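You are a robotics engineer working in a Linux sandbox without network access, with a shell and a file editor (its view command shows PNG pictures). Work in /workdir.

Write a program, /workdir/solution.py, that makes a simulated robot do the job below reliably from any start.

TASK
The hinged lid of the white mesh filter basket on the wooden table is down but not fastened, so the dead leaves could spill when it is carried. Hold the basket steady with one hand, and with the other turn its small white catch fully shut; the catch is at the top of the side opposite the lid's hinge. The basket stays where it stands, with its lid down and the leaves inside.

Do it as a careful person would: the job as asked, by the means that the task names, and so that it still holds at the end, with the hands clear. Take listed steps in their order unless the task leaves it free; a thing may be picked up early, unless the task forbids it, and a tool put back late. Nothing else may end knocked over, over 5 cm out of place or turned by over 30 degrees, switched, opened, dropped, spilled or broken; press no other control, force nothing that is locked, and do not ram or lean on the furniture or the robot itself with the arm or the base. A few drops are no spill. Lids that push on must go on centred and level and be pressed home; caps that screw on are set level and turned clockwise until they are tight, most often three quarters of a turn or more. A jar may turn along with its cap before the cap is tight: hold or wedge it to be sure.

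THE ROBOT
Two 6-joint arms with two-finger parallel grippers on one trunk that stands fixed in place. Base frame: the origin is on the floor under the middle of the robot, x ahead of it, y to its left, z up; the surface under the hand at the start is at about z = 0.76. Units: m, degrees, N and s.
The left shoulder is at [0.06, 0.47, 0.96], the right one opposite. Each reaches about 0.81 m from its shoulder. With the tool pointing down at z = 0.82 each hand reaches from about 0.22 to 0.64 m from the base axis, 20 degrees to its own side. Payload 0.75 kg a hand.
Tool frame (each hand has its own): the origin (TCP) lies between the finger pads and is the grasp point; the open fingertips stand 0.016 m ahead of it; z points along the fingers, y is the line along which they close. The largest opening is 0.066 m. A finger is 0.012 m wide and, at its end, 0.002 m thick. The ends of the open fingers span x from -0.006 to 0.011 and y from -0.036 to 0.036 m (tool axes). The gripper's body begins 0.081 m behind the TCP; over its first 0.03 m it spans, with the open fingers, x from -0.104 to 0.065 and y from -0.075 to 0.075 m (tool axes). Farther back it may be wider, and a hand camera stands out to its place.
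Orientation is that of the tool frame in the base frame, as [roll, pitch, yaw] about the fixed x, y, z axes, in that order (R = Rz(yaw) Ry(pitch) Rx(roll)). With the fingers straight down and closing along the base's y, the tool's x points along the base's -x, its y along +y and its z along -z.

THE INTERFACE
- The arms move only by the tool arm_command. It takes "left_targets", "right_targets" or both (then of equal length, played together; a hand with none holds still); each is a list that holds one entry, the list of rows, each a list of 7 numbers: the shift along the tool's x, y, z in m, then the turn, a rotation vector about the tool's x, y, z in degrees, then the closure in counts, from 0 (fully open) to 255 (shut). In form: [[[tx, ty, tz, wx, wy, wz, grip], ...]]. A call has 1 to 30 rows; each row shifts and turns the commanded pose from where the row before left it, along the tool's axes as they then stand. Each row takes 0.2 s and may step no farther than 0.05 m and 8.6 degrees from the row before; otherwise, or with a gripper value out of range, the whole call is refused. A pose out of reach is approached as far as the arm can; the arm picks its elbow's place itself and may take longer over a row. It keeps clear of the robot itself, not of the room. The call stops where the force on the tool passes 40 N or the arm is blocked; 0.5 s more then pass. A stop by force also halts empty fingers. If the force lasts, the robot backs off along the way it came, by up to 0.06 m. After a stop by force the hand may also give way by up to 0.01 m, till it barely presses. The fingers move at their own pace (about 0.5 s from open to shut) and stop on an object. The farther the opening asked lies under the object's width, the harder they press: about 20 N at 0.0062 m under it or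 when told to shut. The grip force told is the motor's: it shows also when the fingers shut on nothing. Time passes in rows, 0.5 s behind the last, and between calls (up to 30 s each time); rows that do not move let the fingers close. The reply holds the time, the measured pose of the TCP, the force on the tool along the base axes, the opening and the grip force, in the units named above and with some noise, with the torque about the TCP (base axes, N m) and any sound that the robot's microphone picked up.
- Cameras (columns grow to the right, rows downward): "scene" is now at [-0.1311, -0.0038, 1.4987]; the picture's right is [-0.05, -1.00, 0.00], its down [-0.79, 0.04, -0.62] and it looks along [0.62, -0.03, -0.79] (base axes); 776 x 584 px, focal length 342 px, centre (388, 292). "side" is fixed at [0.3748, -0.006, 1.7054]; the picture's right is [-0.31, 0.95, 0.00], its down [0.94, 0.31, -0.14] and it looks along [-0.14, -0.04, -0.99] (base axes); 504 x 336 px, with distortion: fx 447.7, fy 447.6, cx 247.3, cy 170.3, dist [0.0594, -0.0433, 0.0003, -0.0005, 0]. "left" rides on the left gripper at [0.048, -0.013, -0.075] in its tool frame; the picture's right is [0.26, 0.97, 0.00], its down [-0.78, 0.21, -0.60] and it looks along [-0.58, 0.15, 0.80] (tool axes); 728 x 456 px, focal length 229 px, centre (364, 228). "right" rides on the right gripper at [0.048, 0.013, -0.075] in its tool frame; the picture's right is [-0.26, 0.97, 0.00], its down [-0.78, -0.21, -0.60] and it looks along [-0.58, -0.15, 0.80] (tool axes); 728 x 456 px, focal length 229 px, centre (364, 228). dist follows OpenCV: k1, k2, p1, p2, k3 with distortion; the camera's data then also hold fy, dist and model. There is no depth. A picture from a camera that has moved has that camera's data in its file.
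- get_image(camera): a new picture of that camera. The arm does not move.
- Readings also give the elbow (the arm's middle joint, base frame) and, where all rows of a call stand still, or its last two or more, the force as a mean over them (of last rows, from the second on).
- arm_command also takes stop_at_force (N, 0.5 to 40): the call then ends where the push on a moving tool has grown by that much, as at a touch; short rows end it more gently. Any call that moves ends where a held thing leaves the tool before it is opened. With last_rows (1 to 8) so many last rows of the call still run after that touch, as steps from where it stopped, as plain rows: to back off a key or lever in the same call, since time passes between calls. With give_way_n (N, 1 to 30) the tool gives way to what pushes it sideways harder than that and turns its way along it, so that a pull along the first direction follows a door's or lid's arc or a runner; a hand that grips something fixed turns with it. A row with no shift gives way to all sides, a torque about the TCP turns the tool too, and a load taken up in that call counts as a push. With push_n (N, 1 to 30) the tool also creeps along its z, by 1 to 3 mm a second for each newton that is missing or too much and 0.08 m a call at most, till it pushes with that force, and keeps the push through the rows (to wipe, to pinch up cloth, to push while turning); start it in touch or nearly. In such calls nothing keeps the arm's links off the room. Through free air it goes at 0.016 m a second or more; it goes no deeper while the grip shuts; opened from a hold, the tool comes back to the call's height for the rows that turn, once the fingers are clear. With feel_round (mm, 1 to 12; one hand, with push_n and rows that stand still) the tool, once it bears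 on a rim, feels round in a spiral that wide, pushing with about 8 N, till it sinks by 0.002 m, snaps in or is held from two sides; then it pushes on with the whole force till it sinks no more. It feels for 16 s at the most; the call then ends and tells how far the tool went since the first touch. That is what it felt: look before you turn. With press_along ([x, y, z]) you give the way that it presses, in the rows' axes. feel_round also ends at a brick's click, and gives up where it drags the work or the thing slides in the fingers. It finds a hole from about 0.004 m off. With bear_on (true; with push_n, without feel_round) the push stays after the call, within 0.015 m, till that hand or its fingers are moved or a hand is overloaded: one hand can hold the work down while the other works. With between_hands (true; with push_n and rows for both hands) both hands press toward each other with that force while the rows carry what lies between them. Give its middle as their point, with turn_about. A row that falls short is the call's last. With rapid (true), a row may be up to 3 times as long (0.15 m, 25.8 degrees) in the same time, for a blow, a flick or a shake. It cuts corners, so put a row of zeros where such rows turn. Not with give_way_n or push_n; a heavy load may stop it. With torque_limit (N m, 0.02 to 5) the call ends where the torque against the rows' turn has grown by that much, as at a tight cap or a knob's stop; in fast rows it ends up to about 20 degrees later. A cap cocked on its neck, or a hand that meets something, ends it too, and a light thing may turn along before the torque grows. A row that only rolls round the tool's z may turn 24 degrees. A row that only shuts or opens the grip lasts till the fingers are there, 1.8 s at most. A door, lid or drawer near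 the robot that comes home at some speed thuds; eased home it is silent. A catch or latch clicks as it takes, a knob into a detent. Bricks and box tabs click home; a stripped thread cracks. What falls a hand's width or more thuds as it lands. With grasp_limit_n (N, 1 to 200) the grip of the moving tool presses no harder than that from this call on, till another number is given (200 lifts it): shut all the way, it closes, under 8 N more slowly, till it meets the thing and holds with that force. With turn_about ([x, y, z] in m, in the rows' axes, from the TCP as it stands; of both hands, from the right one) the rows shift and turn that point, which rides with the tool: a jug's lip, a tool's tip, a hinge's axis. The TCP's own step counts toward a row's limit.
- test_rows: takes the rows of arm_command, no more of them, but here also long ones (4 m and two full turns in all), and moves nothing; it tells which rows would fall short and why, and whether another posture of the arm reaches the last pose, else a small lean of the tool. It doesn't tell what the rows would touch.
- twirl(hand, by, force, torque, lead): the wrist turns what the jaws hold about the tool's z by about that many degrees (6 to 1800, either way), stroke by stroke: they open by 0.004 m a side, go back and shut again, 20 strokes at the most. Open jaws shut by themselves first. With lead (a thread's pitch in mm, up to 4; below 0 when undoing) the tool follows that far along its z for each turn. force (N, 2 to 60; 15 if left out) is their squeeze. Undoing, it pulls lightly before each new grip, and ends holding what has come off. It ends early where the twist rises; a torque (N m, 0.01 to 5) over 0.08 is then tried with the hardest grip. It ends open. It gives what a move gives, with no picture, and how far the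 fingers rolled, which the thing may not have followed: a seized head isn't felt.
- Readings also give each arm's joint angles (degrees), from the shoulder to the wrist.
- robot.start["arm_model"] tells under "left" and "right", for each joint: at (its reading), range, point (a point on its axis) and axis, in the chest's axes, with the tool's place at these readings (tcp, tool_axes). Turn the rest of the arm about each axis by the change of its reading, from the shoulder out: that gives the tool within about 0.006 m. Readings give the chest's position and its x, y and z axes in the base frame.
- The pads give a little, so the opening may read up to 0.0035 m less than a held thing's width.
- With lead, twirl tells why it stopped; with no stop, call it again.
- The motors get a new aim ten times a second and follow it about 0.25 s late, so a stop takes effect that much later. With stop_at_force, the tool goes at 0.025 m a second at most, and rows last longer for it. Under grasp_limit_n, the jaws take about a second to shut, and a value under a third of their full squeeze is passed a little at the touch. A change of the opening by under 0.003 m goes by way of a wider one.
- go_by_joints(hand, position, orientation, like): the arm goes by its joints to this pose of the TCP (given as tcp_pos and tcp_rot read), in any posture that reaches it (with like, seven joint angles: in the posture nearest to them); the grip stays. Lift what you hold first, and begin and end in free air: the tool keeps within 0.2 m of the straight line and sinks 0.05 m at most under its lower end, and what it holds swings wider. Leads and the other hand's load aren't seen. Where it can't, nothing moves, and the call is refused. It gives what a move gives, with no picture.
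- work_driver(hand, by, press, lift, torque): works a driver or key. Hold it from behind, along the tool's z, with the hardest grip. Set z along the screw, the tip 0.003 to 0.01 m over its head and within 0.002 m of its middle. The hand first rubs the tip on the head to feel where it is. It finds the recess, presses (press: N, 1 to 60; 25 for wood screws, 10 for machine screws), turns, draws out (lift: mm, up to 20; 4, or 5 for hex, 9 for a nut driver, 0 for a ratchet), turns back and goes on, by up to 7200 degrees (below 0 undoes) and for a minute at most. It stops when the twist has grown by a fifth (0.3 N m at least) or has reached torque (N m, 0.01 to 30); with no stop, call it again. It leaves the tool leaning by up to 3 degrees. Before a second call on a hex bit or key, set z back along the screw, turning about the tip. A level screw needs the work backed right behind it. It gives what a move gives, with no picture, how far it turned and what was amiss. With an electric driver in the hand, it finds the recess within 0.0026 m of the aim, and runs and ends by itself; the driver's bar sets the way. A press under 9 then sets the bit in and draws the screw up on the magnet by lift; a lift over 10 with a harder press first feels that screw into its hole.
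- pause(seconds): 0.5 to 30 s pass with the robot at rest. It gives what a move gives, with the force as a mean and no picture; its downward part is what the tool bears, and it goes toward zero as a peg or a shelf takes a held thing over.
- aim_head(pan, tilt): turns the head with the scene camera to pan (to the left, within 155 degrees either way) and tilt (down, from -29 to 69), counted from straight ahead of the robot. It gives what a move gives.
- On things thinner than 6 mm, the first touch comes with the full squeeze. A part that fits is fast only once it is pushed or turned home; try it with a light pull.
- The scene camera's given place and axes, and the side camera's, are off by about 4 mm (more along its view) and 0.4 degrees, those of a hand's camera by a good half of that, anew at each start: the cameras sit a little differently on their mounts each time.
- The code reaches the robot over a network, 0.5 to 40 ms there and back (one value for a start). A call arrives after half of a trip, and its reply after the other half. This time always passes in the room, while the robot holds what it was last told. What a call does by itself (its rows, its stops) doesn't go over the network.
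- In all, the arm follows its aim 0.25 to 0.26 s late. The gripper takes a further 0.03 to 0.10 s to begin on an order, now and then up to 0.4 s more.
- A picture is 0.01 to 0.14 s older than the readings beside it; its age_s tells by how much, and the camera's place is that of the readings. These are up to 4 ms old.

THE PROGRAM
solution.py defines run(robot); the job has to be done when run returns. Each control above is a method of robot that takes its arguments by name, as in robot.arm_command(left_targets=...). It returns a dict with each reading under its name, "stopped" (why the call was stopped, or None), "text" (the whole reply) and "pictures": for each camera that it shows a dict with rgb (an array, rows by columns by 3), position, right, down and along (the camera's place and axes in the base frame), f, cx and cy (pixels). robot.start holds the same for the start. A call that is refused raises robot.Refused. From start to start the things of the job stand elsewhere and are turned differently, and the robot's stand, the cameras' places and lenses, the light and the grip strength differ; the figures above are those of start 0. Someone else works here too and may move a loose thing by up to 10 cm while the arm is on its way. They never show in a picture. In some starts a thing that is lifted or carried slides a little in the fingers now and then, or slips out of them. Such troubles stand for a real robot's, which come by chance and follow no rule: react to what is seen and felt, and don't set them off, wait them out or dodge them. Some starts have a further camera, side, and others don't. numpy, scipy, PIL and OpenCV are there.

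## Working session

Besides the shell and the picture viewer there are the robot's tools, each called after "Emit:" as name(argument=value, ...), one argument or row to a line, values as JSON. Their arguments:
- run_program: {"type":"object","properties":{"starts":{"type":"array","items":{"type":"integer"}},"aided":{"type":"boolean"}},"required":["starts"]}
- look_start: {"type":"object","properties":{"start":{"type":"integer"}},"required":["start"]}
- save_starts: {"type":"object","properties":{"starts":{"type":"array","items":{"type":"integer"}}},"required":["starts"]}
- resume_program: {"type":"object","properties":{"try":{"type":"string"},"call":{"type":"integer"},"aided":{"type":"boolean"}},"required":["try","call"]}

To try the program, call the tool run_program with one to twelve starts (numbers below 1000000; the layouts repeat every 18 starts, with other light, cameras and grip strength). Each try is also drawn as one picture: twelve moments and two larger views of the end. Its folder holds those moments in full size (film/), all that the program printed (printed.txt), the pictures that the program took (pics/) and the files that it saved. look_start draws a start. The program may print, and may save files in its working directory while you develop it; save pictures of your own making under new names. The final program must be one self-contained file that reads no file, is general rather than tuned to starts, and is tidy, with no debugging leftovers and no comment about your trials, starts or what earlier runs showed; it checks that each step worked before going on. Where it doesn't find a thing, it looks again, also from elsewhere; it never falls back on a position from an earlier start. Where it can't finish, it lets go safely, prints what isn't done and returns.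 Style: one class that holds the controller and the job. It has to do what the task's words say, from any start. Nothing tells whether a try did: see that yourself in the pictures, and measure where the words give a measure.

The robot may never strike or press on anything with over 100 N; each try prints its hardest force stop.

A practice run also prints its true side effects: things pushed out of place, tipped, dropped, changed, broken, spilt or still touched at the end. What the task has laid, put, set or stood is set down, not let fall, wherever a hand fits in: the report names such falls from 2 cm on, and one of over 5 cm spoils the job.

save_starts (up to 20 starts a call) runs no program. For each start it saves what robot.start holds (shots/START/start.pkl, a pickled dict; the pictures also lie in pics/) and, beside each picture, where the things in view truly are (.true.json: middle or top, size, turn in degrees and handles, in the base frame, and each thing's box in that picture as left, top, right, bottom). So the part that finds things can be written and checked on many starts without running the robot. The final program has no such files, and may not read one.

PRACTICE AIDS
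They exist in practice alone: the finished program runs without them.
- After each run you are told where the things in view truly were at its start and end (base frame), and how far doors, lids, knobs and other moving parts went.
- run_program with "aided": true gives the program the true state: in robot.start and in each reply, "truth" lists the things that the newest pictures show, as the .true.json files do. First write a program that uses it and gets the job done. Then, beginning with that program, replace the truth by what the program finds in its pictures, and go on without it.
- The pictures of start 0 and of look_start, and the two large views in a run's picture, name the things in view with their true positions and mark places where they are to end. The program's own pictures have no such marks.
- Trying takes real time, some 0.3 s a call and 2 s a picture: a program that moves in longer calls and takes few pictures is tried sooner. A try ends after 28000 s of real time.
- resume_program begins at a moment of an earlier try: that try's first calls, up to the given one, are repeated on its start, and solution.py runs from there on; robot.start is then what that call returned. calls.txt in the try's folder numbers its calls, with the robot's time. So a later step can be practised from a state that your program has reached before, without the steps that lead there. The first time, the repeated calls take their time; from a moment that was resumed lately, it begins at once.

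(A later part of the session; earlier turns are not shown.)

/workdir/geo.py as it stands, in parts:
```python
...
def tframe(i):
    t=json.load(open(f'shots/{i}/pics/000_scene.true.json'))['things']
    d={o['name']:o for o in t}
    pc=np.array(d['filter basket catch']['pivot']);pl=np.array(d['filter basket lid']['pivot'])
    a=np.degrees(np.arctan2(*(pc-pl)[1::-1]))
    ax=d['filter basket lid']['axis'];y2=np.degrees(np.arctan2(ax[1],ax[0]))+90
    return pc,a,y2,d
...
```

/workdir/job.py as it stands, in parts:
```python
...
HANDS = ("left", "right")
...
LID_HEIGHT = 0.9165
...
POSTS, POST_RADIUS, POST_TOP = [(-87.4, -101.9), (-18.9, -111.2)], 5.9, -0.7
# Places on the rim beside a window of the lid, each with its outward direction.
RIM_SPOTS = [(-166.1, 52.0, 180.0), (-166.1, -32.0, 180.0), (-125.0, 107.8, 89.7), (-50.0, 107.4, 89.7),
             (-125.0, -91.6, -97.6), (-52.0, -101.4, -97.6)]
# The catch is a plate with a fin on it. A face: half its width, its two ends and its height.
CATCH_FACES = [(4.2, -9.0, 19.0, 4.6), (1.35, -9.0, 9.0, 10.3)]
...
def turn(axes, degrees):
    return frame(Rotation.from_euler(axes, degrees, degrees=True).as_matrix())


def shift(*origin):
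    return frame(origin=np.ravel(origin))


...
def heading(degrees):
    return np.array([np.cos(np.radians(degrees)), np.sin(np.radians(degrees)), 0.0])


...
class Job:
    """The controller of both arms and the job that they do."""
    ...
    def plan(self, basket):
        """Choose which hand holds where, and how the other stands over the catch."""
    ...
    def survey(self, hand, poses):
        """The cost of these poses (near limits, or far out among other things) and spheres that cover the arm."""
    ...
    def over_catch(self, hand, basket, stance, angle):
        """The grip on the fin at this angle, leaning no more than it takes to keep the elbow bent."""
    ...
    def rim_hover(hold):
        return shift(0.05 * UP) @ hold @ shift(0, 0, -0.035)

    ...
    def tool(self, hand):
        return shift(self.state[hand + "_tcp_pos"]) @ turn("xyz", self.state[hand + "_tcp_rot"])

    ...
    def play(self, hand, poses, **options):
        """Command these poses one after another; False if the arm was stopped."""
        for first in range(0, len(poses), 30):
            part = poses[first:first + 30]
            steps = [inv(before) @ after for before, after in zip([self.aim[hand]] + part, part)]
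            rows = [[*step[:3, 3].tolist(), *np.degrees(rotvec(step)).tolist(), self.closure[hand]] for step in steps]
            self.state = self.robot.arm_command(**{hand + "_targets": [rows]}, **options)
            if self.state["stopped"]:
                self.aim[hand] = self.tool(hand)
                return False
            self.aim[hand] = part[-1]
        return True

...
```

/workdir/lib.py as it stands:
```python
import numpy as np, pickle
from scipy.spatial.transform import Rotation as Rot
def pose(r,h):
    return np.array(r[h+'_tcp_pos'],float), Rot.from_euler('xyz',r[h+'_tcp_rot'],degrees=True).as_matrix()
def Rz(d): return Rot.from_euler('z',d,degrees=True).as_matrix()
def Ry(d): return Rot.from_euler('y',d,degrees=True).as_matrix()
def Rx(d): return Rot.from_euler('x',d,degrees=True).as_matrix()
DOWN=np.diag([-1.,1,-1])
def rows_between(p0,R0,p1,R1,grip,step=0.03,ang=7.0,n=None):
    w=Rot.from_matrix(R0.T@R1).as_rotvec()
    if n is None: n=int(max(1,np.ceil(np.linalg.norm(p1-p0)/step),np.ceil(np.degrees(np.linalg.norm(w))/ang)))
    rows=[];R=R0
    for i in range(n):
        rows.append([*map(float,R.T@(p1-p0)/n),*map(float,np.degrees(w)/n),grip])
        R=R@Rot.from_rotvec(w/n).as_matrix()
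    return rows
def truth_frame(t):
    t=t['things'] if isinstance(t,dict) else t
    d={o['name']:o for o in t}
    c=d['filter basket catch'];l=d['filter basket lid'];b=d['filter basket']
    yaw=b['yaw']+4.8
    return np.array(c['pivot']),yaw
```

Emit:
run_program(
  starts=[8],
  aided=true,
)

```text
start 8: the program ran to its end; ended at 21 s after 19 calls; force stops 0; side effects: none; picture: runs/014_start8/film.png
truly, at the start (base frame, m): filter basket middle [0.485, 0.045, 0.839], turned -58.0 degrees; filter basket catch middle [0.537, -0.022, 0.921], turned to 0.0 degrees (shut 90.0, open 0.0); filter basket lid middle [0.486, 0.048, 0.91], turned to -0.0 degrees (shut 0.0, open 120.0); dead leaf middle [0.415, 0.034, 0.771], turned -38.0 degrees; dead leaf middle [0.447, 0.05, 0.771], turned -68.0 degrees; dead leaf middle [0.497, 0.093, 0.771], turned -18.0 degrees; dead leaf middle [0.449, -0.024, 0.771], turned -73.0 degrees; dead leaf middle [0.478, -0.007, 0.771], turned -46.0 degrees; dead leaf middle [0.547, 0.05, 0.771], turned -108.0 degrees
truly, at the end (base frame, m): filter basket middle [0.485, 0.045, 0.839], turned -58.0 degrees; filter basket catch middle [0.537, -0.022, 0.921], turned to 0.0 degrees (shut 90.0, open 0.0); filter basket lid middle [0.486, 0.048, 0.91], turned to -0.0 degrees (shut 0.0, open 120.0); large o-ring middle [0.36, 0.48, 0.762], turned 90.0 degrees; spray bottle trigger middle [0.402, 0.636, 0.985], turned to -0.0 degrees (shut 0.0, open 20.0); rear right guide roller middle [0.587, -0.317, 0.788], turned to -0.0 degrees (shut 0.0, open 360.0); right hood latch middle [0.7, -0.386, 1.106], turned to 0.0 degrees (shut 90.0, open 0.0); dead leaf middle [0.497, 0.093, 0.771], turned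 -18.0 degrees; cleaner hood middle [0.66, -0.495, 0.998], turned to 80.0 degrees (shut 0.0, open 100.0); small o-ring middle [0.42, 0.56, 0.762], turned 90.0 degrees; dead leaf middle [0.415, 0.034, 0.771], turned -38.0 degrees; dead leaf middle [0.447, 0.05, 0.771], turned -68.0 degrees; control box middle [0.59, 0.5, 0.843], turned 90.0 degrees; power switch middle [0.649, 0.422, 0.841], turned to -14.0 degrees (shut -14.0, open 14.0); spray bottle middle [0.39, 0.67, 0.895], turned 110.0 degrees; dead leaf middle [0.449, -0.024, 0.771], turned -73.0 degrees
truly, parts that move: filter basket catch turns from 90 (shut) to 0 (open) degrees: 0 at the start, 0 to 0 on the way, 0 at the end; filter basket lid turns from 0 (shut) to 120 (open) degrees: -0 at the start, -0 to -0 on the way, -0 at the end; power switch turns from -14 (shut) to 14 (open) degrees: -14 at the start, -14 to -14 on the way, -14 at the end; right hood latch turns from 90 (shut) to 0 (open) degrees: 0 at the start, 0 to 0 on the way, 0 at the end; rear right guide roller turns from 0 (shut) to 360 (open) degrees: -0 at the start, -0 to -0 on the way, -0 at the end; cleaner hood turns from 0 (shut) to 100 (open) degrees: 80 at the start, 80 to 80 on the way, 80 at the end; rear right wheel turns from 0 (shut) to 360 (open) degrees: -0 at the start, -0 to -0 on the way, -0 at the end; spray bottle trigger turns from 0 (shut) to 20 (open) degrees: -0 at the start, -0 to -0 on the way, -0 at the end
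', 'axis': [0.0, 0.0, 1.0], 'pivot': [0.534, -0.024, 0.918], 'now': 0.0, 'shut_open': [90.0, 0.0]}, {'name': 'filter basket lid', 'centre': [0.486, 0.048, 0.91], 'handles': [[0.579, 0.013, 0.914]], 'moves': 'turns', 'axis': [-0.8, -0.59, 0.0], 'pivot': [0.365, 0.061, 0.909], 'now': -0.0, 'shut_open': [0.0, 120.0]}, {'name': 'large o-ring', 'centre': [0.36, 0.48, 0.762], 'size': [0.064, 0.061, 0.004], 'yaw': 90.0, 'tilt': 0, 'foot_top_z': [0.76, 0.764]}, {'name': 'rear right guide roller', 'centre': [0.587, -0.317, 0.788], 'moves': 'turns', 'axis': [0.0, 1.0, 0.0], 'pivot': [0.587, -0.317, 0.788], 'now': -0.0, 'shut_open': [0.0, 360.0]}, {'name': 'right hood latch', 'centre': [0.7, -0.386, 1.106], 'handles': [[0.698, -0.392, 1.112]], 'moves': 'turns', 'axis': [0.17, 0.0, 0.98], 'pivot': [0.703, -0.368, 1.104], 'now': 0.0, 'shut_open': [90.0, 0.0]}, {'name': 'dead leaf', 'centre': [0.497, 0.093, 0.771], 'size': [0.049, 0.023, 0.004], 'yaw': -18.0, 'tilt': 0, 'foot_top_z': [0.769, 0.773]}, {'name': 'cleaner hood', 'centre': [0.66, -0.495, 0.998], 'handles': [[0.699, -0.496, 1.097]], 'moves': 'turns', 'axis': [0.0, -1.0, 0.0], 'pivot': [0.658, -0.496, 0.917], 'now': 80.0, 'shut_open': [0.0, 100.0]}, {'name': 'small o-ring', 'centre': [0.42, 0.56, 0.762], 'size': [0.042, 0.04, 0.004], 'yaw': 90.0, 'tilt': 0, 'foot_top_z': [0.76, 0.764]}, {'name': 'dead leaf', 'centre': [0.415, 0.034, 0.771], 'size': [0.045, 0.021, 0.004], 'yaw': -38.0, 'tilt': 0, 'foot_top_z': [0.769, 0.773]}, {'name': 'dead leaf', 'centre': [0.447, 0.05, 0.771], 'size': [0.04, 0.021, 0.004], 'yaw': -68.0, 'tilt': 0, 'foot_top_z': [0.769, 0.773]}, {'name': 'control box', 'centre': [0.59, 0.5, 0.843], 'size': [0.23, 0.17, 0.165], 'yaw': 90.0, 'tilt': 0, 'foot_top_z': [0.76, 0.925], 'handles': [[0.548, 0.5, 0.916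]]}, {'name': 'power switch', 'centre': [0.649, 0.422, 0.841], 'handles': [[0.656, 0.422, 0.846]], 'moves': 'turns', 'axis': [0.0, -1.0, 0.0], 'pivot': [0.644, 0.422, 0.837], 'now': -14.0, 'shut_open': [-14.0, 14.0]}, {'name': 'spray bottle', 'centre': [0.39, 0.67, 0.895], 'size': [0.111, 0.058, 0.27], 'yaw': 110.0, 'tilt': 0, 'foot_top_z': [0.76, 1.03]}, {'name': 'dead leaf', 'centre': [0.449, -0.024, 0.771], 'size': [0.043, 0.026, 0.004], 'yaw': -73.0, 'tilt': 0, 'foot_top_z': [0.769, 0.773]}, {'name': 'rear right wheel', 'centre': [0.672, -0.315, 0.835], 'moves': 'turns', 'axis': [0.0, 1.0, 0.0], 'pivot': [0.672, -0.32, 0.835], 'now': -0.0, 'shut_open': [0.0, 360.0]}], 'pictures': {}}
```

```bash
cd /workdir && cut -c1-420 runs/014_start8/printed.txt
```

```text
park L [-0.29 -0.58 -0.    0.31  0.31 -0.08] R [ 0.37 -0.82  0.46 -0.52 -0.38  0.15]
down L [-0.28 -0.52  0.32  0.29 -0.21 -0.09] R [ 0.43 -0.77  0.42 -0.52 -0.38  0.11]
up L [-0.25 -0.5  -0.98  0.27  0.58 -0.04] R [ 0.45 -0.76  0.39 -0.52 -0.36  0.13]
stop False L [-0.28 -0.44 -0.89  0.27  0.42 -0.07] R [0. 0. 0. 0. 0. 0.]
time: 10.6
left_tcp_pos: [0.2998, 0.3007, 1.0731]
left_tcp_rot: [179.7, -0.9, -179.8]
left_ft_force: [-0.6, 0.2, -1.5]
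left_wrist_torque: [-0.1, -0.11, 0.01]
left_gripper_width: 0.0664
left_finger_force: 0.1
left_joint angles: [35.0, -11.8, 0.0, 100.4, 0.3, 92.3, 35.2]
left_elbow: [0.0591, 0.4717, 1.2677]
right_tcp_pos: [0.3024, -0.3001, 1.0787]
right_tcp_rot: [179.8, -0.8, 179.8]
right_ft_force: [4.6, 1.8, 5.6]
right_wrist_torque: [-0.21, 0.31, 0.04]
right_gripper_width: 0.0659
right_finger_force: 0.0
right_joint angles: [34.7, -11.5, 0.0, 99.1, 0.6, 93.0, 34.9]
right_elbow: [0.0596, -0.471, 1.2631]
right joints allow a turn about the tool's z of: [140.0, -210.0]
chest position: [-0.0, 0.0003, 0.9601]
chest axes: [[1.0, 0.0, 0.0], [0.0, 1.0, 0.0], [0.0, 0.0, 1.0]]
head pan, tilt: [9.3, 56.4]
stopped in row 1 (right hand): the force on the tool changed by as much as was asked; the commanded pose now lies on the row's line, as far along as the tool got
down L [-0.27 -0.47 -0.19  0.3  -0.11 -0.09] R [-0.07 -0.02  0.    0.08 -0.04 -0.06]
up L [-0.29 -0.52 -1.29  0.28  0.54 -0.09] R [-0.07 -0.02 -0.02  0.08 -0.02 -0.06]
stop False L [-0.26 -0.55 -1.1   0.28  0.37 -0.06] R [0. 0. 0. 0. 0. 0.]
down L [-0.22 -0.44 -0.84  0.25  0.23 -0.04] R [ 0.01  0.06 -0.   -0.02  0.08  0.01]
up L [-0.25 -0.51 -1.96  0.26  1.06 -0.06] R [ 0.02  0.05  0.05 -0.02  0.04  0.02]
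stop False L [-0.26 -0.46 -1.91  0.26  0.96 -0.07] R [0. 0. 0. 0. 0. 0.]
down L [-0.27 -0.5  -1.26  0.28  0.49 -0.1 ] R [-0.2   0.02 -0.02 -0.    0.   -0.2 ]
up L [-0.26 -0.52 -2.45  0.27  1.2  -0.07] R [-0.2   0.05 -0.07 -0.    0.02 -0.2 ]
stop False L [-0.3  -0.49 -2.34  0.35  1.12 -0.11] R [0. 0. 0. 0. 0. 0.]
down L [-0.29 -0.5  -1.55  0.32  0.56 -0.12] R [ 0.03  0.07 -0.03 -0.02  0.1   0.03]
up L [-0.26 -0.5  -2.86  0.3   1.37 -0.07] R [ 0.02  0.05  0.01 -0.02  0.08  0.02]
{'stopped': None, 'text': 'every row is in reach', 'every row is in reach': '', 'truth': [{'name': 'filter basket', 'centre': [0.485, 0.045, 0.839], 'size': [0.18, 0.224, 0.158], 'yaw': -58.0, 'tilt': 0, 'foot_top_z': [0.76, 0.917]}, {'name': 'filter basket catch', 'centre': [0.537, -0.022, 0.921], 'handles': [[0.534, -0.024, 0.924]], 'moves': 'turns', 'axis': [0.0, 0.0, 1.0], 'pivot': [0.534, -0.024, 0.918], 'now': 
```

```bash
cd /workdir && python - <<'EOF'
s = open('job.py').read()
s = s.replace('''# Places on the rim beside a window of the lid, each with its outward direction.
RIM_SPOTS = [(-166.1, 52.0, 180.0), (-166.1, -32.0, 180.0), (-125.0, 107.8, 89.7), (-50.0, 107.4, 89.7),
             (-125.0, -91.6, -97.6), (-52.0, -101.4, -97.6)]
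''', '''# Places on the side rims, each with its outward direction. A pinch there keeps the lid down, as the catch needs.
RIM_SPOTS = [(-125.0, 107.8, 89.7), (-50.0, 107.4, 89.7), (-125.0, -91.6, -97.6), (-52.0, -101.4, -97.6)]
''')
s = s.replace('''                self.aim[hand] = self.tool(hand)
                return False''', '''                self.aim = {either: self.tool(either) for either in HANDS}
                return False''')
open('job.py','w').write(s)
EOF
cat job.py dbg.py > solution.py
cat > t4.py <<'EOF'
import time,pickle,sys
exec(open('job.py').read())
import geo
np.set_printoptions(precision=0,suppress=True,linewidth=200)
P=Job.__new__(Job)
for i in range(18):
    pc,a,y2,d=geo.tframe(i);s="%2d %s %4d"%(i,pc[:2]*1000,round(a-27.2))
    for k in range(0,360,60):
        B=shift(0.08*heading(k))@shift(pc[0],pc[1],LID_HEIGHT)@turn('z',a-27.2)
        try:
            h,H,tu,st=P.plan(B);C=P.over_catch(tu,B,st,0)
            c,sp=P.survey(h,[B@H,B@P.rim_hover(H)])
            s+=" | %s %2.0f %4.1f"%(tu[0],np.degrees(np.arccos(-C[2,2])),c)
        except RuntimeError: s+=" |   none   "
    print(s,flush=True)
EOF
python t4.py
```

```text
 0 [369.  51.]   87 | l 12  0.0 | l  0  0.0 | l  0  0.0 | l  0  0.0 | l 10  0.0 | l 18  0.0
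 1 [436.  52.]  -50 | l 22  0.0 | l  6  1.6 | l  0  0.0 | l  0  0.0 | r 10  0.0 | r 20  0.0
 2 [498. -32.]   43 | r 33  0.0 | l 26  0.9 | l 14  0.0 | r 11  0.1 | r 10  0.0 | r 17  0.1
 3 [370.   0.]  132 | l 19  0.5 | l 10  1.4 | l 10  2.1 | l 10  0.7 | l 17  1.5 | l 26  0.4
 4 [415.  -2.] -206 | l 25  0.1 | l 10  0.0 | l 10  0.0 | l 10  0.0 | l 22  0.0 | l 31  0.1
 5 [346. -75.] -132 | r 10  0.1 | r 10  0.4 | r 10  1.9 | r 10  0.1 | r 10  1.1 | r 10  0.6
 6 [410.  -3.] -194 | l 25  0.8 | l 10  0.0 | l 10  0.0 | l 10  0.0 | r 20  0.0 | r 20  0.0
 7 [456. -34.] -112 | r 26  0.6 | r 31  0.3 | r 22  0.1 | r 10  0.9 | r 10  0.2 | r 11  0.1
 8 [534. -24.]  -54 |   none    |   none    | l 20  0.2 | r 16  0.0 | r 13  0.0 | r 24  0.2
 9 [410. -41.]  -97 | r 20  0.0 | r 26  0.2 | r 15  0.0 | r 10  0.0 | r 10  0.2 | r 10  0.6
10 [ 427. -128.]  -85 | r 10  0.0 | r 13  0.0 | r 10  0.0 | r 10  0.0 | r  0  0.0 | r 10  0.1
11 [355. -80.] -171 | r 10  0.3 | r 20  0.0 | r 10  0.0 | r  0  0.0 | r 10  0.0 | r 10  0.9
12 [ 414. -104.] -130 | r 10  0.0 | r 14  0.0 | r 10  0.9 | r 10  0.1 | r 10  0.3 | r 10  0.0
13 [474. -57.]   89 |   none    | l 26  0.2 | l 16  0.0 | l 24  0.0 | l 41  0.0 |   none   
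14 [393.  43.] -114 | r 29  0.7 | r 37  1.5 | r 28  0.5 | r 12  1.4 | r 10  1.2 | r 14  0.0
15 [558. -46.]  -29 |   none    |   none    | l 27  0.0 | r 17  0.2 | r 13  0.0 | r 28  2.1
16 [571. -73.]  -72 | r 41  1.3 |   none    | r 33  0.0 | r 15  0.0 | r 11  0.0 | r 25  0.1
17 [363. -17.] -135 | r 15  0.0 | r 22  0.0 | r 14  0.2 | r 10  1.7 | r 10  1.2 | r 10  0.1
```

Emit:
run_program(
  starts=[0,13,16,8],
  aided=true,
)

```text
start 0: the program ran to its end; ended at 112 s after 86 calls; force stops 0; side effects: none; picture: runs/015_start0/film.png
truly, at the start (base frame, m): filter basket middle [0.363, -0.034, 0.839], turned 82.0 degrees; filter basket catch middle [0.366, 0.051, 0.921], turned to 0.0 degrees (shut 90.0, open 0.0); filter basket lid middle [0.361, -0.035, 0.91], turned to -0.0 degrees (shut 0.0, open 120.0); dead leaf middle [0.324, -0.063, 0.771], turned 122.0 degrees; dead leaf middle [0.389, -0.062, 0.771], turned 72.0 degrees; dead leaf middle [0.424, -0.07, 0.771], turned 102.0 degrees; dead leaf middle [0.312, 0.002, 0.771], turned 32.0 degrees; dead leaf middle [0.401, 0.002, 0.771], turned 94.0 degrees; dead leaf middle [0.435, -0.003, 0.771], turned 67.0 degrees; large o-ring middle [0.36, 0.43, 0.762], turned 90.0 degrees; rear right guide roller middle [0.587, -0.367, 0.788], turned to -0.0 degrees (shut 0.0, open 360.0); spray bottle trigger middle [0.403, 0.586, 0.985], turned to -0.0 degrees (shut 0.0, open 20.0); power switch middle [0.649, 0.372, 0.841], turned to -14.0 degrees (shut -14.0, open 14.0); control box middle [0.59, 0.45, 0.843], turned 90.0 degrees; small o-ring middle [0.42, 0.51, 0.762], turned 90.0 degrees
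truly, at the end (base frame, m): filter basket middle [0.363, -0.037, 0.839], turned 80.0 degrees; filter basket catch middle [0.372, 0.044, 0.921], turned to 90.0 degrees (shut 90.0, open 0.0); spray bottle trigger middle [0.403, 0.586, 0.985], turned to -0.0 degrees (shut 0.0, open 20.0); filter basket lid middle [0.361, -0.038, 0.91], turned to -0.0 degrees (shut 0.0, open 120.0); large o-ring middle [0.36, 0.43, 0.762], turned 90.0 degrees; dead leaf middle [0.323, -0.065, 0.771], turned 120.0 degrees; small o-ring middle [0.42, 0.51, 0.762], turned 90.0 degrees; dead leaf middle [0.389, -0.066, 0.771], turned 70.0 degrees; spray bottle middle [0.39, 0.62, 0.895], turned 110.0 degrees; dead leaf middle [0.423, -0.076, 0.771], turned 100.0 degrees; control box middle [0.59, 0.45, 0.843], turned 90.0 degrees; rear right guide roller middle [0.587, -0.367, 0.788], turned to -0.0 degrees (shut 0.0, open 360.0); right hood latch middle [0.7, -0.436, 1.106], turned to 0.0 degrees (shut 90.0, open 0.0); power switch middle [0.649, 0.372, 0.841], turned to -14.0 degrees (shut -14.0, open 14.0); dead leaf middle [0.314, 0.0, 0.771], turned 30.0 degrees; cleaner hood middle [0.66, -0.545, 0.998], turned to 80.0 degrees (shut 0.0, open 100.0)
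truly, parts that move: filter basket catch turns from 90 (shut) to 0 (open) degrees: 0 at the start, 0 to 90 on the way, 90 at the end; filter basket lid turns from 0 (shut) to 120 (open) degrees: -0 at the start, -0 to -0 on the way, -0 at the end; rear right guide roller turns from 0 (shut) to 360 (open) degrees: -0 at the start, -0 to -0 on the way, -0 at the end; spray bottle trigger turns from 0 (shut) to 20 (open) degrees: -0 at the start, -0 to -0 on the way, -0 at the end; power switch turns from -14 (shut) to 14 (open) degrees: -14 at the start, -14 to -14 on the way, -14 at the end; right hood latch turns from 90 (shut) to 0 (open) degrees: 0 at the start, 0 to 0 on the way, 0 at the end; cleaner hood turns from 0 (shut) to 100 (open) degrees: 80 at the start, 80 to 80 on the way, 80 at the end; test dial turns from -50 (shut) to 50 (open) degrees: 0 at the start, 0 to 0 on the way, 0 at the end
0.0
grip  7 r n1 302/325 tip [-122.2  102.7  -11.3] lean 35 lat -35 yaw 88.6 bend 88 w 28.0 F 0 seen [362.1  51.6 917.8] ([0.363, -0.034, 0.839], 82.0) CATCH 0.0
grip  8 r n1 293/315 tip [-122.   101.3  -10.9] lean 36 lat -36 yaw 88.7 bend 88 w 15.2 F 12 seen [361.7  51.4 917.8] ([0.362, -0.034, 0.839], 82.0) CATCH 0.0
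  9 l n0 235/242 tip [ 8.2  3.7 82.4] lean 3 lat 1 yaw 2.2 bend 36 w 43.8 F 0 seen [368.1  37.7 917. ] ([0.362, -0.034, 0.839], 82.0) CATCH 0.0
 10 l n2 208/212 tip [ 0.2 -0.9 53.9] lean 0 lat 0 yaw 0.5 bend 43 w 30.1 F 0 seen [366.2  38.  917.2] ([0.362, -0.034, 0.839], 82.0) CATCH 0.0
ANGLE 0 0.75 ([0.362, -0.034, 0.839], 82.0) CATCH 0.0
 11 l n8 113/127 tip [-0.1 -2.2 17.9] lean 0 lat 0 yaw 0.2 bend 49 w 11.0 F 0 seen [364.4  38.9 916.8] ([0.362, -0.034, 0.839], 82.0) CATCH 0.0
 12 l n3 121/132 tip [-0.4  0.3 18.5] lean 0 lat -0 yaw 0.1 bend 50 w 11.0 F 0 seen [364.5  39.  916.9] ([0.362, -0.034, 0.839], 82.0) CATCH 0.0
 13 l n7 93/107 tip [-0.2 -0.6  6.4] lean 0 lat -0 yaw 0.2 bend 52 w 11.0 F 0 seen [363.8  39.1 916.7] ([0.362, -0.034, 0.839], 82.0) CATCH 0.0
grip 14 l n1 100/117 tip [-1.2 -1.3  7.4] lean 1 lat -1 yaw 0.2 bend 52 w 6.3 F 0 seen [363.8  39.1 917.1] ([0.362, -0.034, 0.839], 82.0) CATCH 0.0
grip 15 l n2 101/115 tip [-0.1 -2.5  4.6] lean 1 lat -1 yaw 0.7 bend 52 w 2.7 F 20 seen [364.7  37.9 917.6] ([0.363, -0.036, 0.839], 81.0) CATCH 0.7
done 16 l n2 170/191 tip [2.8 0.9 4.5] lean 1 lat -1 yaw 104.1 bend 52 w 5.7 F 12 seen [367.2  35.3 917.9] ([0.363, -0.037, 0.839], 80.0) CATCH 90.0
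grip 17 l n1 170/192 tip [2.  1.4 4.5] lean 1 lat -0 yaw 105.0 bend 52 w 18.7 F 0 seen [367.   35.5 917.6] ([0.363, -0.037, 0.839], 80.0) CATCH 90.0
 18 l n4 96/161 tip [ 4.4  3.1 55.2] lean 1 lat 1 yaw 90.7 bend 45 w 29.6 F 0 seen [366.1  35.4 914.4] ([0.363, -0.037, 0.839], 80.0) CATCH 90.0
ANGLE 77 0.22 ([0.363, -0.037, 0.839], 80.0) CATCH 90.0
 19 l n1 184/190 tip [ 0.7  3.8 52.5] lean 0 lat 0 yaw 45.2 bend 43 w 29.6 F 0 seen [369.5  34.6 917.6] ([0.363, -0.037, 0.839], 80.0) CATCH 90.0
ANGLE 91 0.69 ([0.363, -0.037, 0.839], 80.0) CATCH 90.0
done 20 r n1 303/317 tip [-121.6  100.9  -11.3] lean 36 lat -36 yaw 89.4 bend 87 w 15.1 F 13 seen [364.4  48.2 917.7] ([0.363, -0.037, 0.839], 80.0) CATCH 90.0
grip 21 r n1 319/335 tip [-121.4  100.8  -10.7] lean 36 lat -36 yaw 89.7 bend 87 w 44.0 F 0 seen [364.4  48.3 917.8] ([0.363, -0.037, 0.839], 80.0) CATCH 90.0
The catch is shut, the lid is down and the basket stands 3 mm from where it was found.

start 13: the program ran to its end; ended at 98 s after 72 calls; force stops 0; side effects: none; picture: runs/015_start13/film.png
truly, at the start (base frame, m): filter basket middle [0.471, -0.142, 0.839], turned 84.0 degrees; filter basket catch middle [0.471, -0.057, 0.921], turned to 0.0 degrees (shut 90.0, open 0.0); filter basket lid middle [0.469, -0.143, 0.91], turned to -0.0 degrees (shut 0.0, open 120.0); dead leaf middle [0.433, -0.173, 0.771], turned 124.0 degrees; dead leaf middle [0.419, -0.108, 0.771], turned 34.0 degrees; dead leaf middle [0.498, -0.169, 0.771], turned 74.0 degrees; dead leaf middle [0.533, -0.176, 0.771], turned 104.0 degrees; dead leaf middle [0.508, -0.105, 0.771], turned 96.0 degrees; dead leaf middle [0.542, -0.109, 0.771], turned 69.0 degrees; rear right guide roller middle [0.587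, -0.317, 0.788], turned to -0.0 degrees (shut 0.0, open 360.0); rear right wheel middle [0.672, -0.316, 0.835], turned to -0.0 degrees (shut 0.0, open 360.0); cleaner hood middle [0.66, -0.495, 0.998], turned to 80.0 degrees (shut 0.0, open 100.0)
truly, at the end (base frame, m): filter basket middle [0.473, -0.142, 0.839], turned 84.0 degrees; filter basket catch middle [0.476, -0.06, 0.921], turned to 90.0 degrees (shut 90.0, open 0.0); filter basket lid middle [0.47, -0.143, 0.91], turned to -0.0 degrees (shut 0.0, open 120.0); dead leaf middle [0.434, -0.172, 0.771], turned 124.0 degrees; spray bottle trigger middle [0.403, 0.636, 0.985], turned to -0.0 degrees (shut 0.0, open 20.0); large o-ring middle [0.36, 0.48, 0.762], turned 90.0 degrees; dead leaf middle [0.421, -0.107, 0.771], turned 34.0 degrees; dead leaf middle [0.5, -0.169, 0.771], turned 74.0 degrees; dead leaf middle [0.534, -0.176, 0.771], turned 104.0 degrees; rear right guide roller middle [0.587, -0.317, 0.788], turned to -0.0 degrees (shut 0.0, open 360.0); right hood latch middle [0.7, -0.386, 1.106], turned to 0.0 degrees (shut 90.0, open 0.0); cleaner hood middle [0.66, -0.495, 0.998], turned to 80.0 degrees (shut 0.0, open 100.0); dead leaf middle [0.51, -0.105, 0.771], turned 96.0 degrees; small o-ring middle [0.42, 0.56, 0.762], turned 90.0 degrees; control box middle [0.59, 0.5, 0.843], turned 90.0 degrees; dead leaf middle [0.544, -0.109, 0.771], turned 69.0 degrees
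truly, parts that move: filter basket catch turns from 90 (shut) to 0 (open) degrees: 0 at the start, 0 to 90 on the way, 90 at the end; filter basket lid turns from 0 (shut) to 120 (open) degrees: -0 at the start, -0 to -0 on the way, -0 at the end; rear right guide roller turns from 0 (shut) to 360 (open) degrees: -0 at the start, -0 to -0 on the way, -0 at the end; rear right wheel turns from 0 (shut) to 360 (open) degrees: -0 at the start, -0 to -0 on the way, -0 at the end; cleaner hood turns from 0 (shut) to 100 (open) degrees: 80 at the start, 80 to 80 on the way, 80 at the end; power switch turns from -14 (shut) to 14 (open) degrees: -14 at the start, -14 to -14 on the way, -14 at the end; spray bottle trigger turns from 0 (shut) to 20 (open) degrees: -0 at the start, -0 to -0 on the way, -0 at the end; right hood latch turns from 90 (shut) to 0 (open) degrees: 0 at the start, 0 to 0 on the way, 0 at the end
], 84.0) CATCH 0.0
  5 r n3 307/364 tip [-121.5  102.5  -11.2] lean 37 lat -35 yaw 88.5 bend 114 w 44.3 F 0 seen [469.6 -54.  921.9] ([0.471, -0.142, 0.839], 84.0) CATCH 0.0
grip  6 r n1 259/355 tip [-121.1  101.6  -11.6] lean 37 lat -35 yaw 88.1 bend 114 w 27.8 F 0 seen [469.4 -54.4 922.3] ([0.471, -0.142, 0.839], 84.0) CATCH 0.0
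grip  7 r n1 243/342 tip [-120.7  100.7  -10.6] lean 37 lat -35 yaw 87.8 bend 114 w 15.4 F 12 seen [469.5 -54.1 922.3] ([0.471, -0.142, 0.839], 84.0) CATCH 0.0
  8 l n0 304/310 tip [21.5 30.2 78. ] lean 33 lat -27 yaw 0.3 bend 44 w 44.0 F 0 seen [475.  -53.4 915. ] ([0.471, -0.142, 0.839], 84.0) CATCH 0.0
  9 l n2 274/275 tip [21.3 17.3 50.8] lean 31 lat -25 yaw 0.3 bend 41 w 30.1 F 0 seen [474.6 -54.  915. ] ([0.472, -0.142, 0.839], 84.0) CATCH -0.0
ANGLE 1 0.90 ([0.472, -0.142, 0.839], 84.0) CATCH -0.0
 10 l n7 213/216 tip [ 0.2  0.4 20.9] lean 31 lat -25 yaw 0.9 bend 32 w 10.9 F 0 seen [474.9 -54.5 915.1] ([0.472, -0.142, 0.839], 84.0) CATCH 0.0
 11 l n8 197/201 tip [1.5 0.9 8.4] lean 31 lat -25 yaw 1.3 bend 34 w 10.9 F 0 seen [475.2 -54.9 915.3] ([0.472, -0.142, 0.839], 84.0) CATCH 1.5
 12 l n1 202/205 tip [0.5 0.5 9.2] lean 31 lat -25 yaw 1.0 bend 34 w 10.9 F 0 seen [475.4 -55.2 915.4] ([0.472, -0.142, 0.839], 84.0) CATCH 1.5
grip 13 l n1 201/204 tip [-0.1  0.8  9.1] lean 31 lat -25 yaw 1.1 bend 34 w 6.2 F 0 seen [475.4 -55.1 915.6] ([0.472, -0.142, 0.839], 84.0) CATCH 6.5
grip 14 l n2 198/206 tip [-0.9 -0.   8.9] lean 31 lat -26 yaw 1.2 bend 33 w 3.9 F 14 seen [476.  -55.4 915.6] ([0.472, -0.143, 0.839], 83.0) CATCH 7.7
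done 15 l n2 219/241 tip [-1.8 -0.4 10.3] lean 32 lat -15 yaw 104.0 bend 33 w 2.7 F 13 seen [476.8 -55.5 915.7] ([0.472, -0.142, 0.839], 84.0) CATCH 90.0
grip 16 l n1 223/241 tip [-1.9  0.1 11.2] lean 32 lat -15 yaw 104.1 bend 33 w 18.1 F 0 seen [476.7 -55.7 915.6] ([0.472, -0.142, 0.839], 84.0) CATCH 90.0
 17 l n3 277/280 tip [20.4 18.6 50.5] lean 32 lat -22 yaw 90.5 bend 43 w 29.9 F 0 seen [476.7 -54.8 915.1] ([0.472, -0.142, 0.839], 84.0) CATCH 90.0
ANGLE 90 0.71 ([0.472, -0.142, 0.839], 84.0) CATCH 90.0
done 18 r n1 265/341 tip [-120.5  100.7  -10.5] lean 37 lat -35 yaw 87.9 bend 114 w 15.0 F 11 seen [471.  -54.3 922.6] ([0.473, -0.142, 0.839], 84.0) CATCH 90.0
grip 19 r n1 252/366 tip [-120.5  100.6  -10.4] lean 37 lat -35 yaw 88.0 bend 114 w 43.9 F 0 seen [470.9 -54.5 922.5] ([0.473, -0.142, 0.839], 84.0) CATCH 90.0
The catch is shut, the lid is down and the basket stands 2 mm from where it was found.

start 16: the program ran to its end; ended at 221 s after 179 calls; force stops 0; side effects: none; picture: runs/015_start16/film.png
truly, at the start (base frame, m): filter basket middle [0.546, 0.008, 0.839], turned -76.0 degrees; filter basket catch middle [0.574, -0.072, 0.921], turned to 0.0 degrees (shut 90.0, open 0.0); filter basket lid middle [0.547, 0.01, 0.91], turned to -0.0 degrees (shut 0.0, open 120.0); dead leaf middle [0.476, 0.019, 0.771], turned -56.0 degrees; dead leaf middle [0.511, 0.025, 0.771], turned -86.0 degrees; dead leaf middle [0.49, -0.047, 0.771], turned -91.0 degrees; dead leaf middle [0.572, 0.05, 0.771], turned -36.0 degrees; dead leaf middle [0.523, -0.039, 0.771], turned -64.0 degrees; right hood latch middle [0.7, -0.286, 1.106], turned to 0.0 degrees (shut 90.0, open 0.0); dead leaf middle [0.606, -0.007, 0.771], turned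 -126.0 degrees; cleaner hood middle [0.66, -0.395, 0.998], turned to 80.0 degrees (shut 0.0, open 100.0); rear right guide roller middle [0.587, -0.217, 0.788], turned to -0.0 degrees (shut 0.0, open 360.0)
truly, at the end (base frame, m): filter basket middle [0.544, 0.008, 0.839], turned -76.0 degrees; filter basket catch middle [0.57, -0.07, 0.921], turned to 87.6 degrees (shut 90.0, open 0.0); cleaner hood middle [0.66, -0.395, 0.998], turned to 80.0 degrees (shut 0.0, open 100.0); right hood latch middle [0.7, -0.286, 1.106], turned to 0.0 degrees (shut 90.0, open 0.0); rear right guide roller middle [0.587, -0.217, 0.788], turned to -0.0 degrees (shut 0.0, open 360.0); filter basket lid middle [0.546, 0.009, 0.91], turned to -0.0 degrees (shut 0.0, open 120.0); large o-ring middle [0.36, 0.58, 0.762], turned 90.0 degrees; dead leaf middle [0.49, -0.049, 0.771], turned -91.0 degrees; rear right wheel middle [0.672, -0.215, 0.835], turned to -0.0 degrees (shut 0.0, open 360.0)
truly, parts that move: filter basket catch turns from 90 (shut) to 0 (open) degrees: 0 at the start, 0 to 90 on the way, 87.6 at the end; filter basket lid turns from 0 (shut) to 120 (open) degrees: -0 at the start, -0 to -0 on the way, -0 at the end; right hood latch turns from 90 (shut) to 0 (open) degrees: 0 at the start, 0 to 0 on the way, 0 at the end; cleaner hood turns from 0 (shut) to 100 (open) degrees: 80 at the start, 80 to 80 on the way, 80 at the end; rear right guide roller turns from 0 (shut) to 360 (open) degrees: -0 at the start, -0 to -0 on the way, -0 at the end; left hood latch turns from 90 (shut) to 0 (open) degrees: 0 at the start, 0 to 0 on the way, 0 at the end; rear right wheel turns from 0 (shut) to 360 (open) degrees: -0 at the start, -0 to -0 on the way, -0 at the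 end; front right wheel turns from 0 (shut) to 360 (open) degrees: -0 at the start, -0 to -0 on the way, -0 at the end
0) CATCH 81.0
done 27 r n2 158/163 tip [-0.3 -0.2  7.7] lean 24 lat -24 yaw 103.4 bend 38 w 6.2 F 16 seen [569.4 -68.7 924.8] ([0.545, 0.009, 0.839], -75.0) CATCH 90.0
grip 28 r n1 178/180 tip [-1.9  1.1  9.4] lean 24 lat -24 yaw 104.5 bend 38 w 17.6 F 0 seen [568.6 -70.5 924.5] ([0.545, 0.007, 0.839], -76.0) CATCH 83.0
 29 r n4 268/270 tip [  9.8 -18.9  52.6] lean 25 lat -24 yaw 90.2 bend 44 w 30.2 F 0 seen [568.1 -67.6 926.8] ([0.545, 0.007, 0.839], -76.0) CATCH 83.1
ANGLE 83 0.68 ([0.545, 0.007, 0.839], -76.0) CATCH 83.1
 30 r n9 167/178 tip [-2.1  0.8 20.2] lean 25 lat -23 yaw 82.9 bend 38 w 10.8 F 0 seen [568.1 -69.9 925.1] ([0.545, 0.007, 0.839], -76.0) CATCH 83.2
 31 r n1 165/176 tip [-0.8 -0.2 20.8] lean 25 lat -22 yaw 83.0 bend 38 w 10.8 F 0 seen [568.2 -70.  925.2] ([0.545, 0.007, 0.839], -76.0) CATCH 83.2
 32 r n8 135/142 tip [-1.4  1.   8.4] lean 25 lat -23 yaw 83.0 bend 40 w 10.9 F 0 seen [568.5 -70.7 925.2] ([0.544, 0.007, 0.839], -76.0) CATCH 83.4
 33 r n4 132/139 tip [-0.5 -0.1  8.5] lean 25 lat -22 yaw 82.9 bend 40 w 10.9 F 0 seen [568.1 -71.  925.1] ([0.544, 0.007, 0.839], -76.0) CATCH 83.5
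grip 34 r n1 139/147 tip [-0.4 -0.7  8.4] lean 24 lat -22 yaw 83.0 bend 40 w 5.5 F 0 seen [568.  -71.1 925. ] ([0.544, 0.007, 0.839], -76.0) CATCH 83.5
grip 35 r n2 131/150 tip [-0.5  0.4  8.1] lean 25 lat -22 yaw 82.9 bend 40 w 3.9 F 15 seen [568.2 -70.9 924.9] ([0.544, 0.007, 0.839], -76.0) CATCH 85.0
done 36 r n2 146/150 tip [ 0.6 -0.   7.9] lean 24 lat -24 yaw 103.3 bend 39 w 5.7 F 16 seen [568.4 -70.3 924.9] ([0.544, 0.008, 0.839], -76.0) CATCH 90.0
grip 37 r n1 174/178 tip [0.8 0.4 8. ] lean 24 lat -24 yaw 103.9 bend 39 w 17.9 F 0 seen [568.4 -70.6 925.1] ([0.544, 0.008, 0.839], -76.0) CATCH 87.6
 38 r n3 255/255 tip [ 12.9 -21.8  51.2] lean 24 lat -22 yaw 90.0 bend 43 w 29.7 F 0 seen [568.3 -67.5 927.2] ([0.544, 0.008, 0.839], -76.0) CATCH 87.6
 39 r n3 271/273 tip [  7.4 -20.4  52. ] lean 24 lat -23 yaw 89.9 bend 42 w 29.7 F 0 seen [568.1 -67.2 926.3] ([0.544, 0.008, 0.839], -76.0) CATCH 87.6
ANGLE 89 0.64 ([0.544, 0.008, 0.839], -76.0) CATCH 87.6
done 40 l n1 334/403 tip [-121.7  -87.3   -8.1] lean 41 lat 35 yaw 80.9 bend 74 w 15.2 F 13 seen [575.  -62.6 915.4] ([0.544, 0.008, 0.839], -76.0) CATCH 87.6
grip 41 l n1 343/413 tip [-121.6  -87.3   -8.3] lean 41 lat 35 yaw 80.7 bend 74 w 43.6 F 0 seen [575.  -62.6 915.7] ([0.544, 0.008, 0.839], -76.0) CATCH 87.6
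The catch is shut, the lid is down and the basket stands 2 mm from where it was found.

start 8: the program ran to its end; ended at 107 s after 79 calls; force stops 0; side effects: none; picture: runs/015_start8/film.png
truly, at the start (base frame, m): filter basket middle [0.485, 0.045, 0.839], turned -58.0 degrees; filter basket catch middle [0.537, -0.022, 0.921], turned to 0.0 degrees (shut 90.0, open 0.0); filter basket lid middle [0.486, 0.048, 0.91], turned to -0.0 degrees (shut 0.0, open 120.0); dead leaf middle [0.415, 0.034, 0.771], turned -38.0 degrees; dead leaf middle [0.447, 0.05, 0.771], turned -68.0 degrees; dead leaf middle [0.497, 0.093, 0.771], turned -18.0 degrees; dead leaf middle [0.449, -0.024, 0.771], turned -73.0 degrees; dead leaf middle [0.478, -0.007, 0.771], turned -46.0 degrees; dead leaf middle [0.547, 0.05, 0.771], turned -108.0 degrees
truly, at the end (base frame, m): filter basket middle [0.485, 0.047, 0.839], turned -58.0 degrees; filter basket catch middle [0.533, -0.018, 0.921], turned to 89.6 degrees (shut 90.0, open 0.0); filter basket lid middle [0.486, 0.05, 0.91], turned to -0.0 degrees (shut 0.0, open 120.0); spray bottle trigger middle [0.402, 0.636, 0.985], turned to -0.0 degrees (shut 0.0, open 20.0); large o-ring middle [0.36, 0.48, 0.762], turned 90.0 degrees; right hood latch middle [0.7, -0.386, 1.106], turned to 0.0 degrees (shut 90.0, open 0.0); rear right guide roller middle [0.587, -0.317, 0.788], turned to -0.0 degrees (shut 0.0, open 360.0); cleaner hood middle [0.66, -0.495, 0.998], turned to 80.0 degrees (shut 0.0, open 100.0); dead leaf middle [0.496, 0.095, 0.771], turned -17.0 degrees; dead leaf middle [0.447, 0.051, 0.771], turned -68.0 degrees; dead leaf middle [0.415, 0.035, 0.771], turned -38.0 degrees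; small o-ring middle [0.42, 0.56, 0.762], turned 90.0 degrees; control box middle [0.59, 0.5, 0.843], turned 90.0 degrees; power switch middle [0.649, 0.422, 0.841], turned to -14.0 degrees (shut -14.0, open 14.0); dead leaf middle [0.45, -0.023, 0.771], turned -73.0 degrees; rear right wheel middle [0.672, -0.315, 0.835], turned to -0.0 degrees (shut 0.0, open 360.0)
truly, parts that move: filter basket catch turns from 90 (shut) to 0 (open) degrees: 0 at the start, 0 to 90 on the way, 89.6 at the end; filter basket lid turns from 0 (shut) to 120 (open) degrees: -0 at the start, -0 to -0 on the way, -0 at the end; power switch turns from -14 (shut) to 14 (open) degrees: -14 at the start, -14 to -14 on the way, -14 at the end; rear right guide roller turns from 0 (shut) to 360 (open) degrees: -0 at the start, -0 to -0 on the way, -0 at the end; right hood latch turns from 90 (shut) to 0 (open) degrees: 0 at the start, 0 to 0 on the way, 0 at the end; cleaner hood turns from 0 (shut) to 100 (open) degrees: 80 at the start, 80 to 80 on the way, 80 at the end; rear right wheel turns from 0 (shut) to 360 (open) degrees: -0 at the start, -0 to -0 on the way, -0 at the end; spray bottle trigger turns from 0 (shut) to 20 (open) degrees: -0 at the start, -0 to -0 on the way, -0 at the end
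 28.5 F 0 seen [528.3 -29.9 915.6] ([0.485, 0.045, 0.839], -58.0) CATCH 0.0
grip  6 l n1 362/410 tip [-122.4  -86.4  -10.5] lean 42 lat 35 yaw 81.5 bend 76 w 17.0 F 11 seen [528.4 -30.  915.4] ([0.485, 0.045, 0.839], -58.0) CATCH 0.0
  7 r n0 277/279 tip [ 16.5 -32.1  68.5] lean 27 lat 13 yaw 2.4 bend 41 w 43.9 F 0 seen [533.9 -20.1 924.9] ([0.485, 0.045, 0.839], -58.0) CATCH 0.0
  8 r n2 270/276 tip [ 14.  -20.1  51.4] lean 29 lat 17 yaw -0.1 bend 40 w 30.1 F 0 seen [534.5 -20.9 924.7] ([0.485, 0.045, 0.839], -58.0) CATCH 0.0
ANGLE 1 0.63 ([0.485, 0.045, 0.839], -58.0) CATCH 0.0
  9 r n3 214/228 tip [-0.8  1.4 23.4] lean 30 lat 17 yaw 1.2 bend 35 w 10.9 F 0 seen [534.  -22.  923.7] ([0.485, 0.045, 0.839], -58.0) CATCH 0.0
 10 r n8 214/228 tip [-0.5 -0.2 21.9] lean 30 lat 17 yaw 1.1 bend 35 w 10.9 F 0 seen [534.1 -22.2 923.6] ([0.485, 0.045, 0.839], -58.0) CATCH 0.0
 11 r n8 202/222 tip [-1.1 -0.2 10.8] lean 30 lat 17 yaw 1.1 bend 37 w 10.9 F 0 seen [534.4 -22.8 923.6] ([0.485, 0.046, 0.839], -58.0) CATCH 0.0
 12 r n5 202/222 tip [-0.5 -0.4 10.8] lean 30 lat 17 yaw 1.1 bend 37 w 10.6 F 0 seen [534.5 -23.1 923.4] ([0.485, 0.045, 0.839], -58.0) CATCH -0.0
grip 13 r n1 189/221 tip [ 1.2 -0.5 10.1] lean 30 lat 17 yaw 1.0 bend 37 w 5.8 F 0 seen [534.6 -22.6 923.5] ([0.485, 0.046, 0.839], -58.0) CATCH -0.0
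grip 14 r n2 197/225 tip [ 0.5 -0.4 10.8] lean 30 lat 17 yaw 1.1 bend 37 w 3.7 F 14 seen [534.5 -22.8 923.4] ([0.485, 0.046, 0.839], -58.0) CATCH -0.0
STOP stopped in row 2 (right hand): the held thing left the tool; the commanded pose is now the measured one
done 15 r n2 81/84 tip [ 5.1  0.1 10.3] lean 30 lat -28 yaw 103.6 bend 37 w 0.0 F 25 seen [535.4 -22.4 925.3] ([0.485, 0.047, 0.839], -57.0) CATCH 89.3
grip 16 r n1 157/161 tip [ 5.8 -1.2 11. ] lean 30 lat -28 yaw 103.3 bend 37 w 17.7 F 0 seen [536.2 -21.3 924.8] ([0.485, 0.047, 0.839], -57.0) CATCH 89.6
 17 r n3 262/265 tip [ 16.  -23.1  51.6] lean 29 lat -24 yaw 89.1 bend 40 w 29.8 F 0 seen [536.3 -19.3 925.9] ([0.485, 0.047, 0.839], -58.0) CATCH 89.6
ANGLE 89 0.57 ([0.485, 0.047, 0.839], -58.0) CATCH 89.6
done 18 l n1 354/407 tip [-121.7  -86.2  -10.3] lean 41 lat 35 yaw 81.3 bend 76 w 16.2 F 12 seen [528.2 -27.9 915.7] ([0.485, 0.047, 0.839], -58.0) CATCH 89.6
grip 19 l n1 362/422 tip [-121.7  -86.4  -10.5] lean 41 lat 35 yaw 80.7 bend 76 w 43.8 F 0 seen [528.1 -27.9 915.8] ([0.485, 0.047, 0.839], -58.0) CATCH 89.6
The catch is shut, the lid is down and the basket stands 2 mm from where it was found.
```

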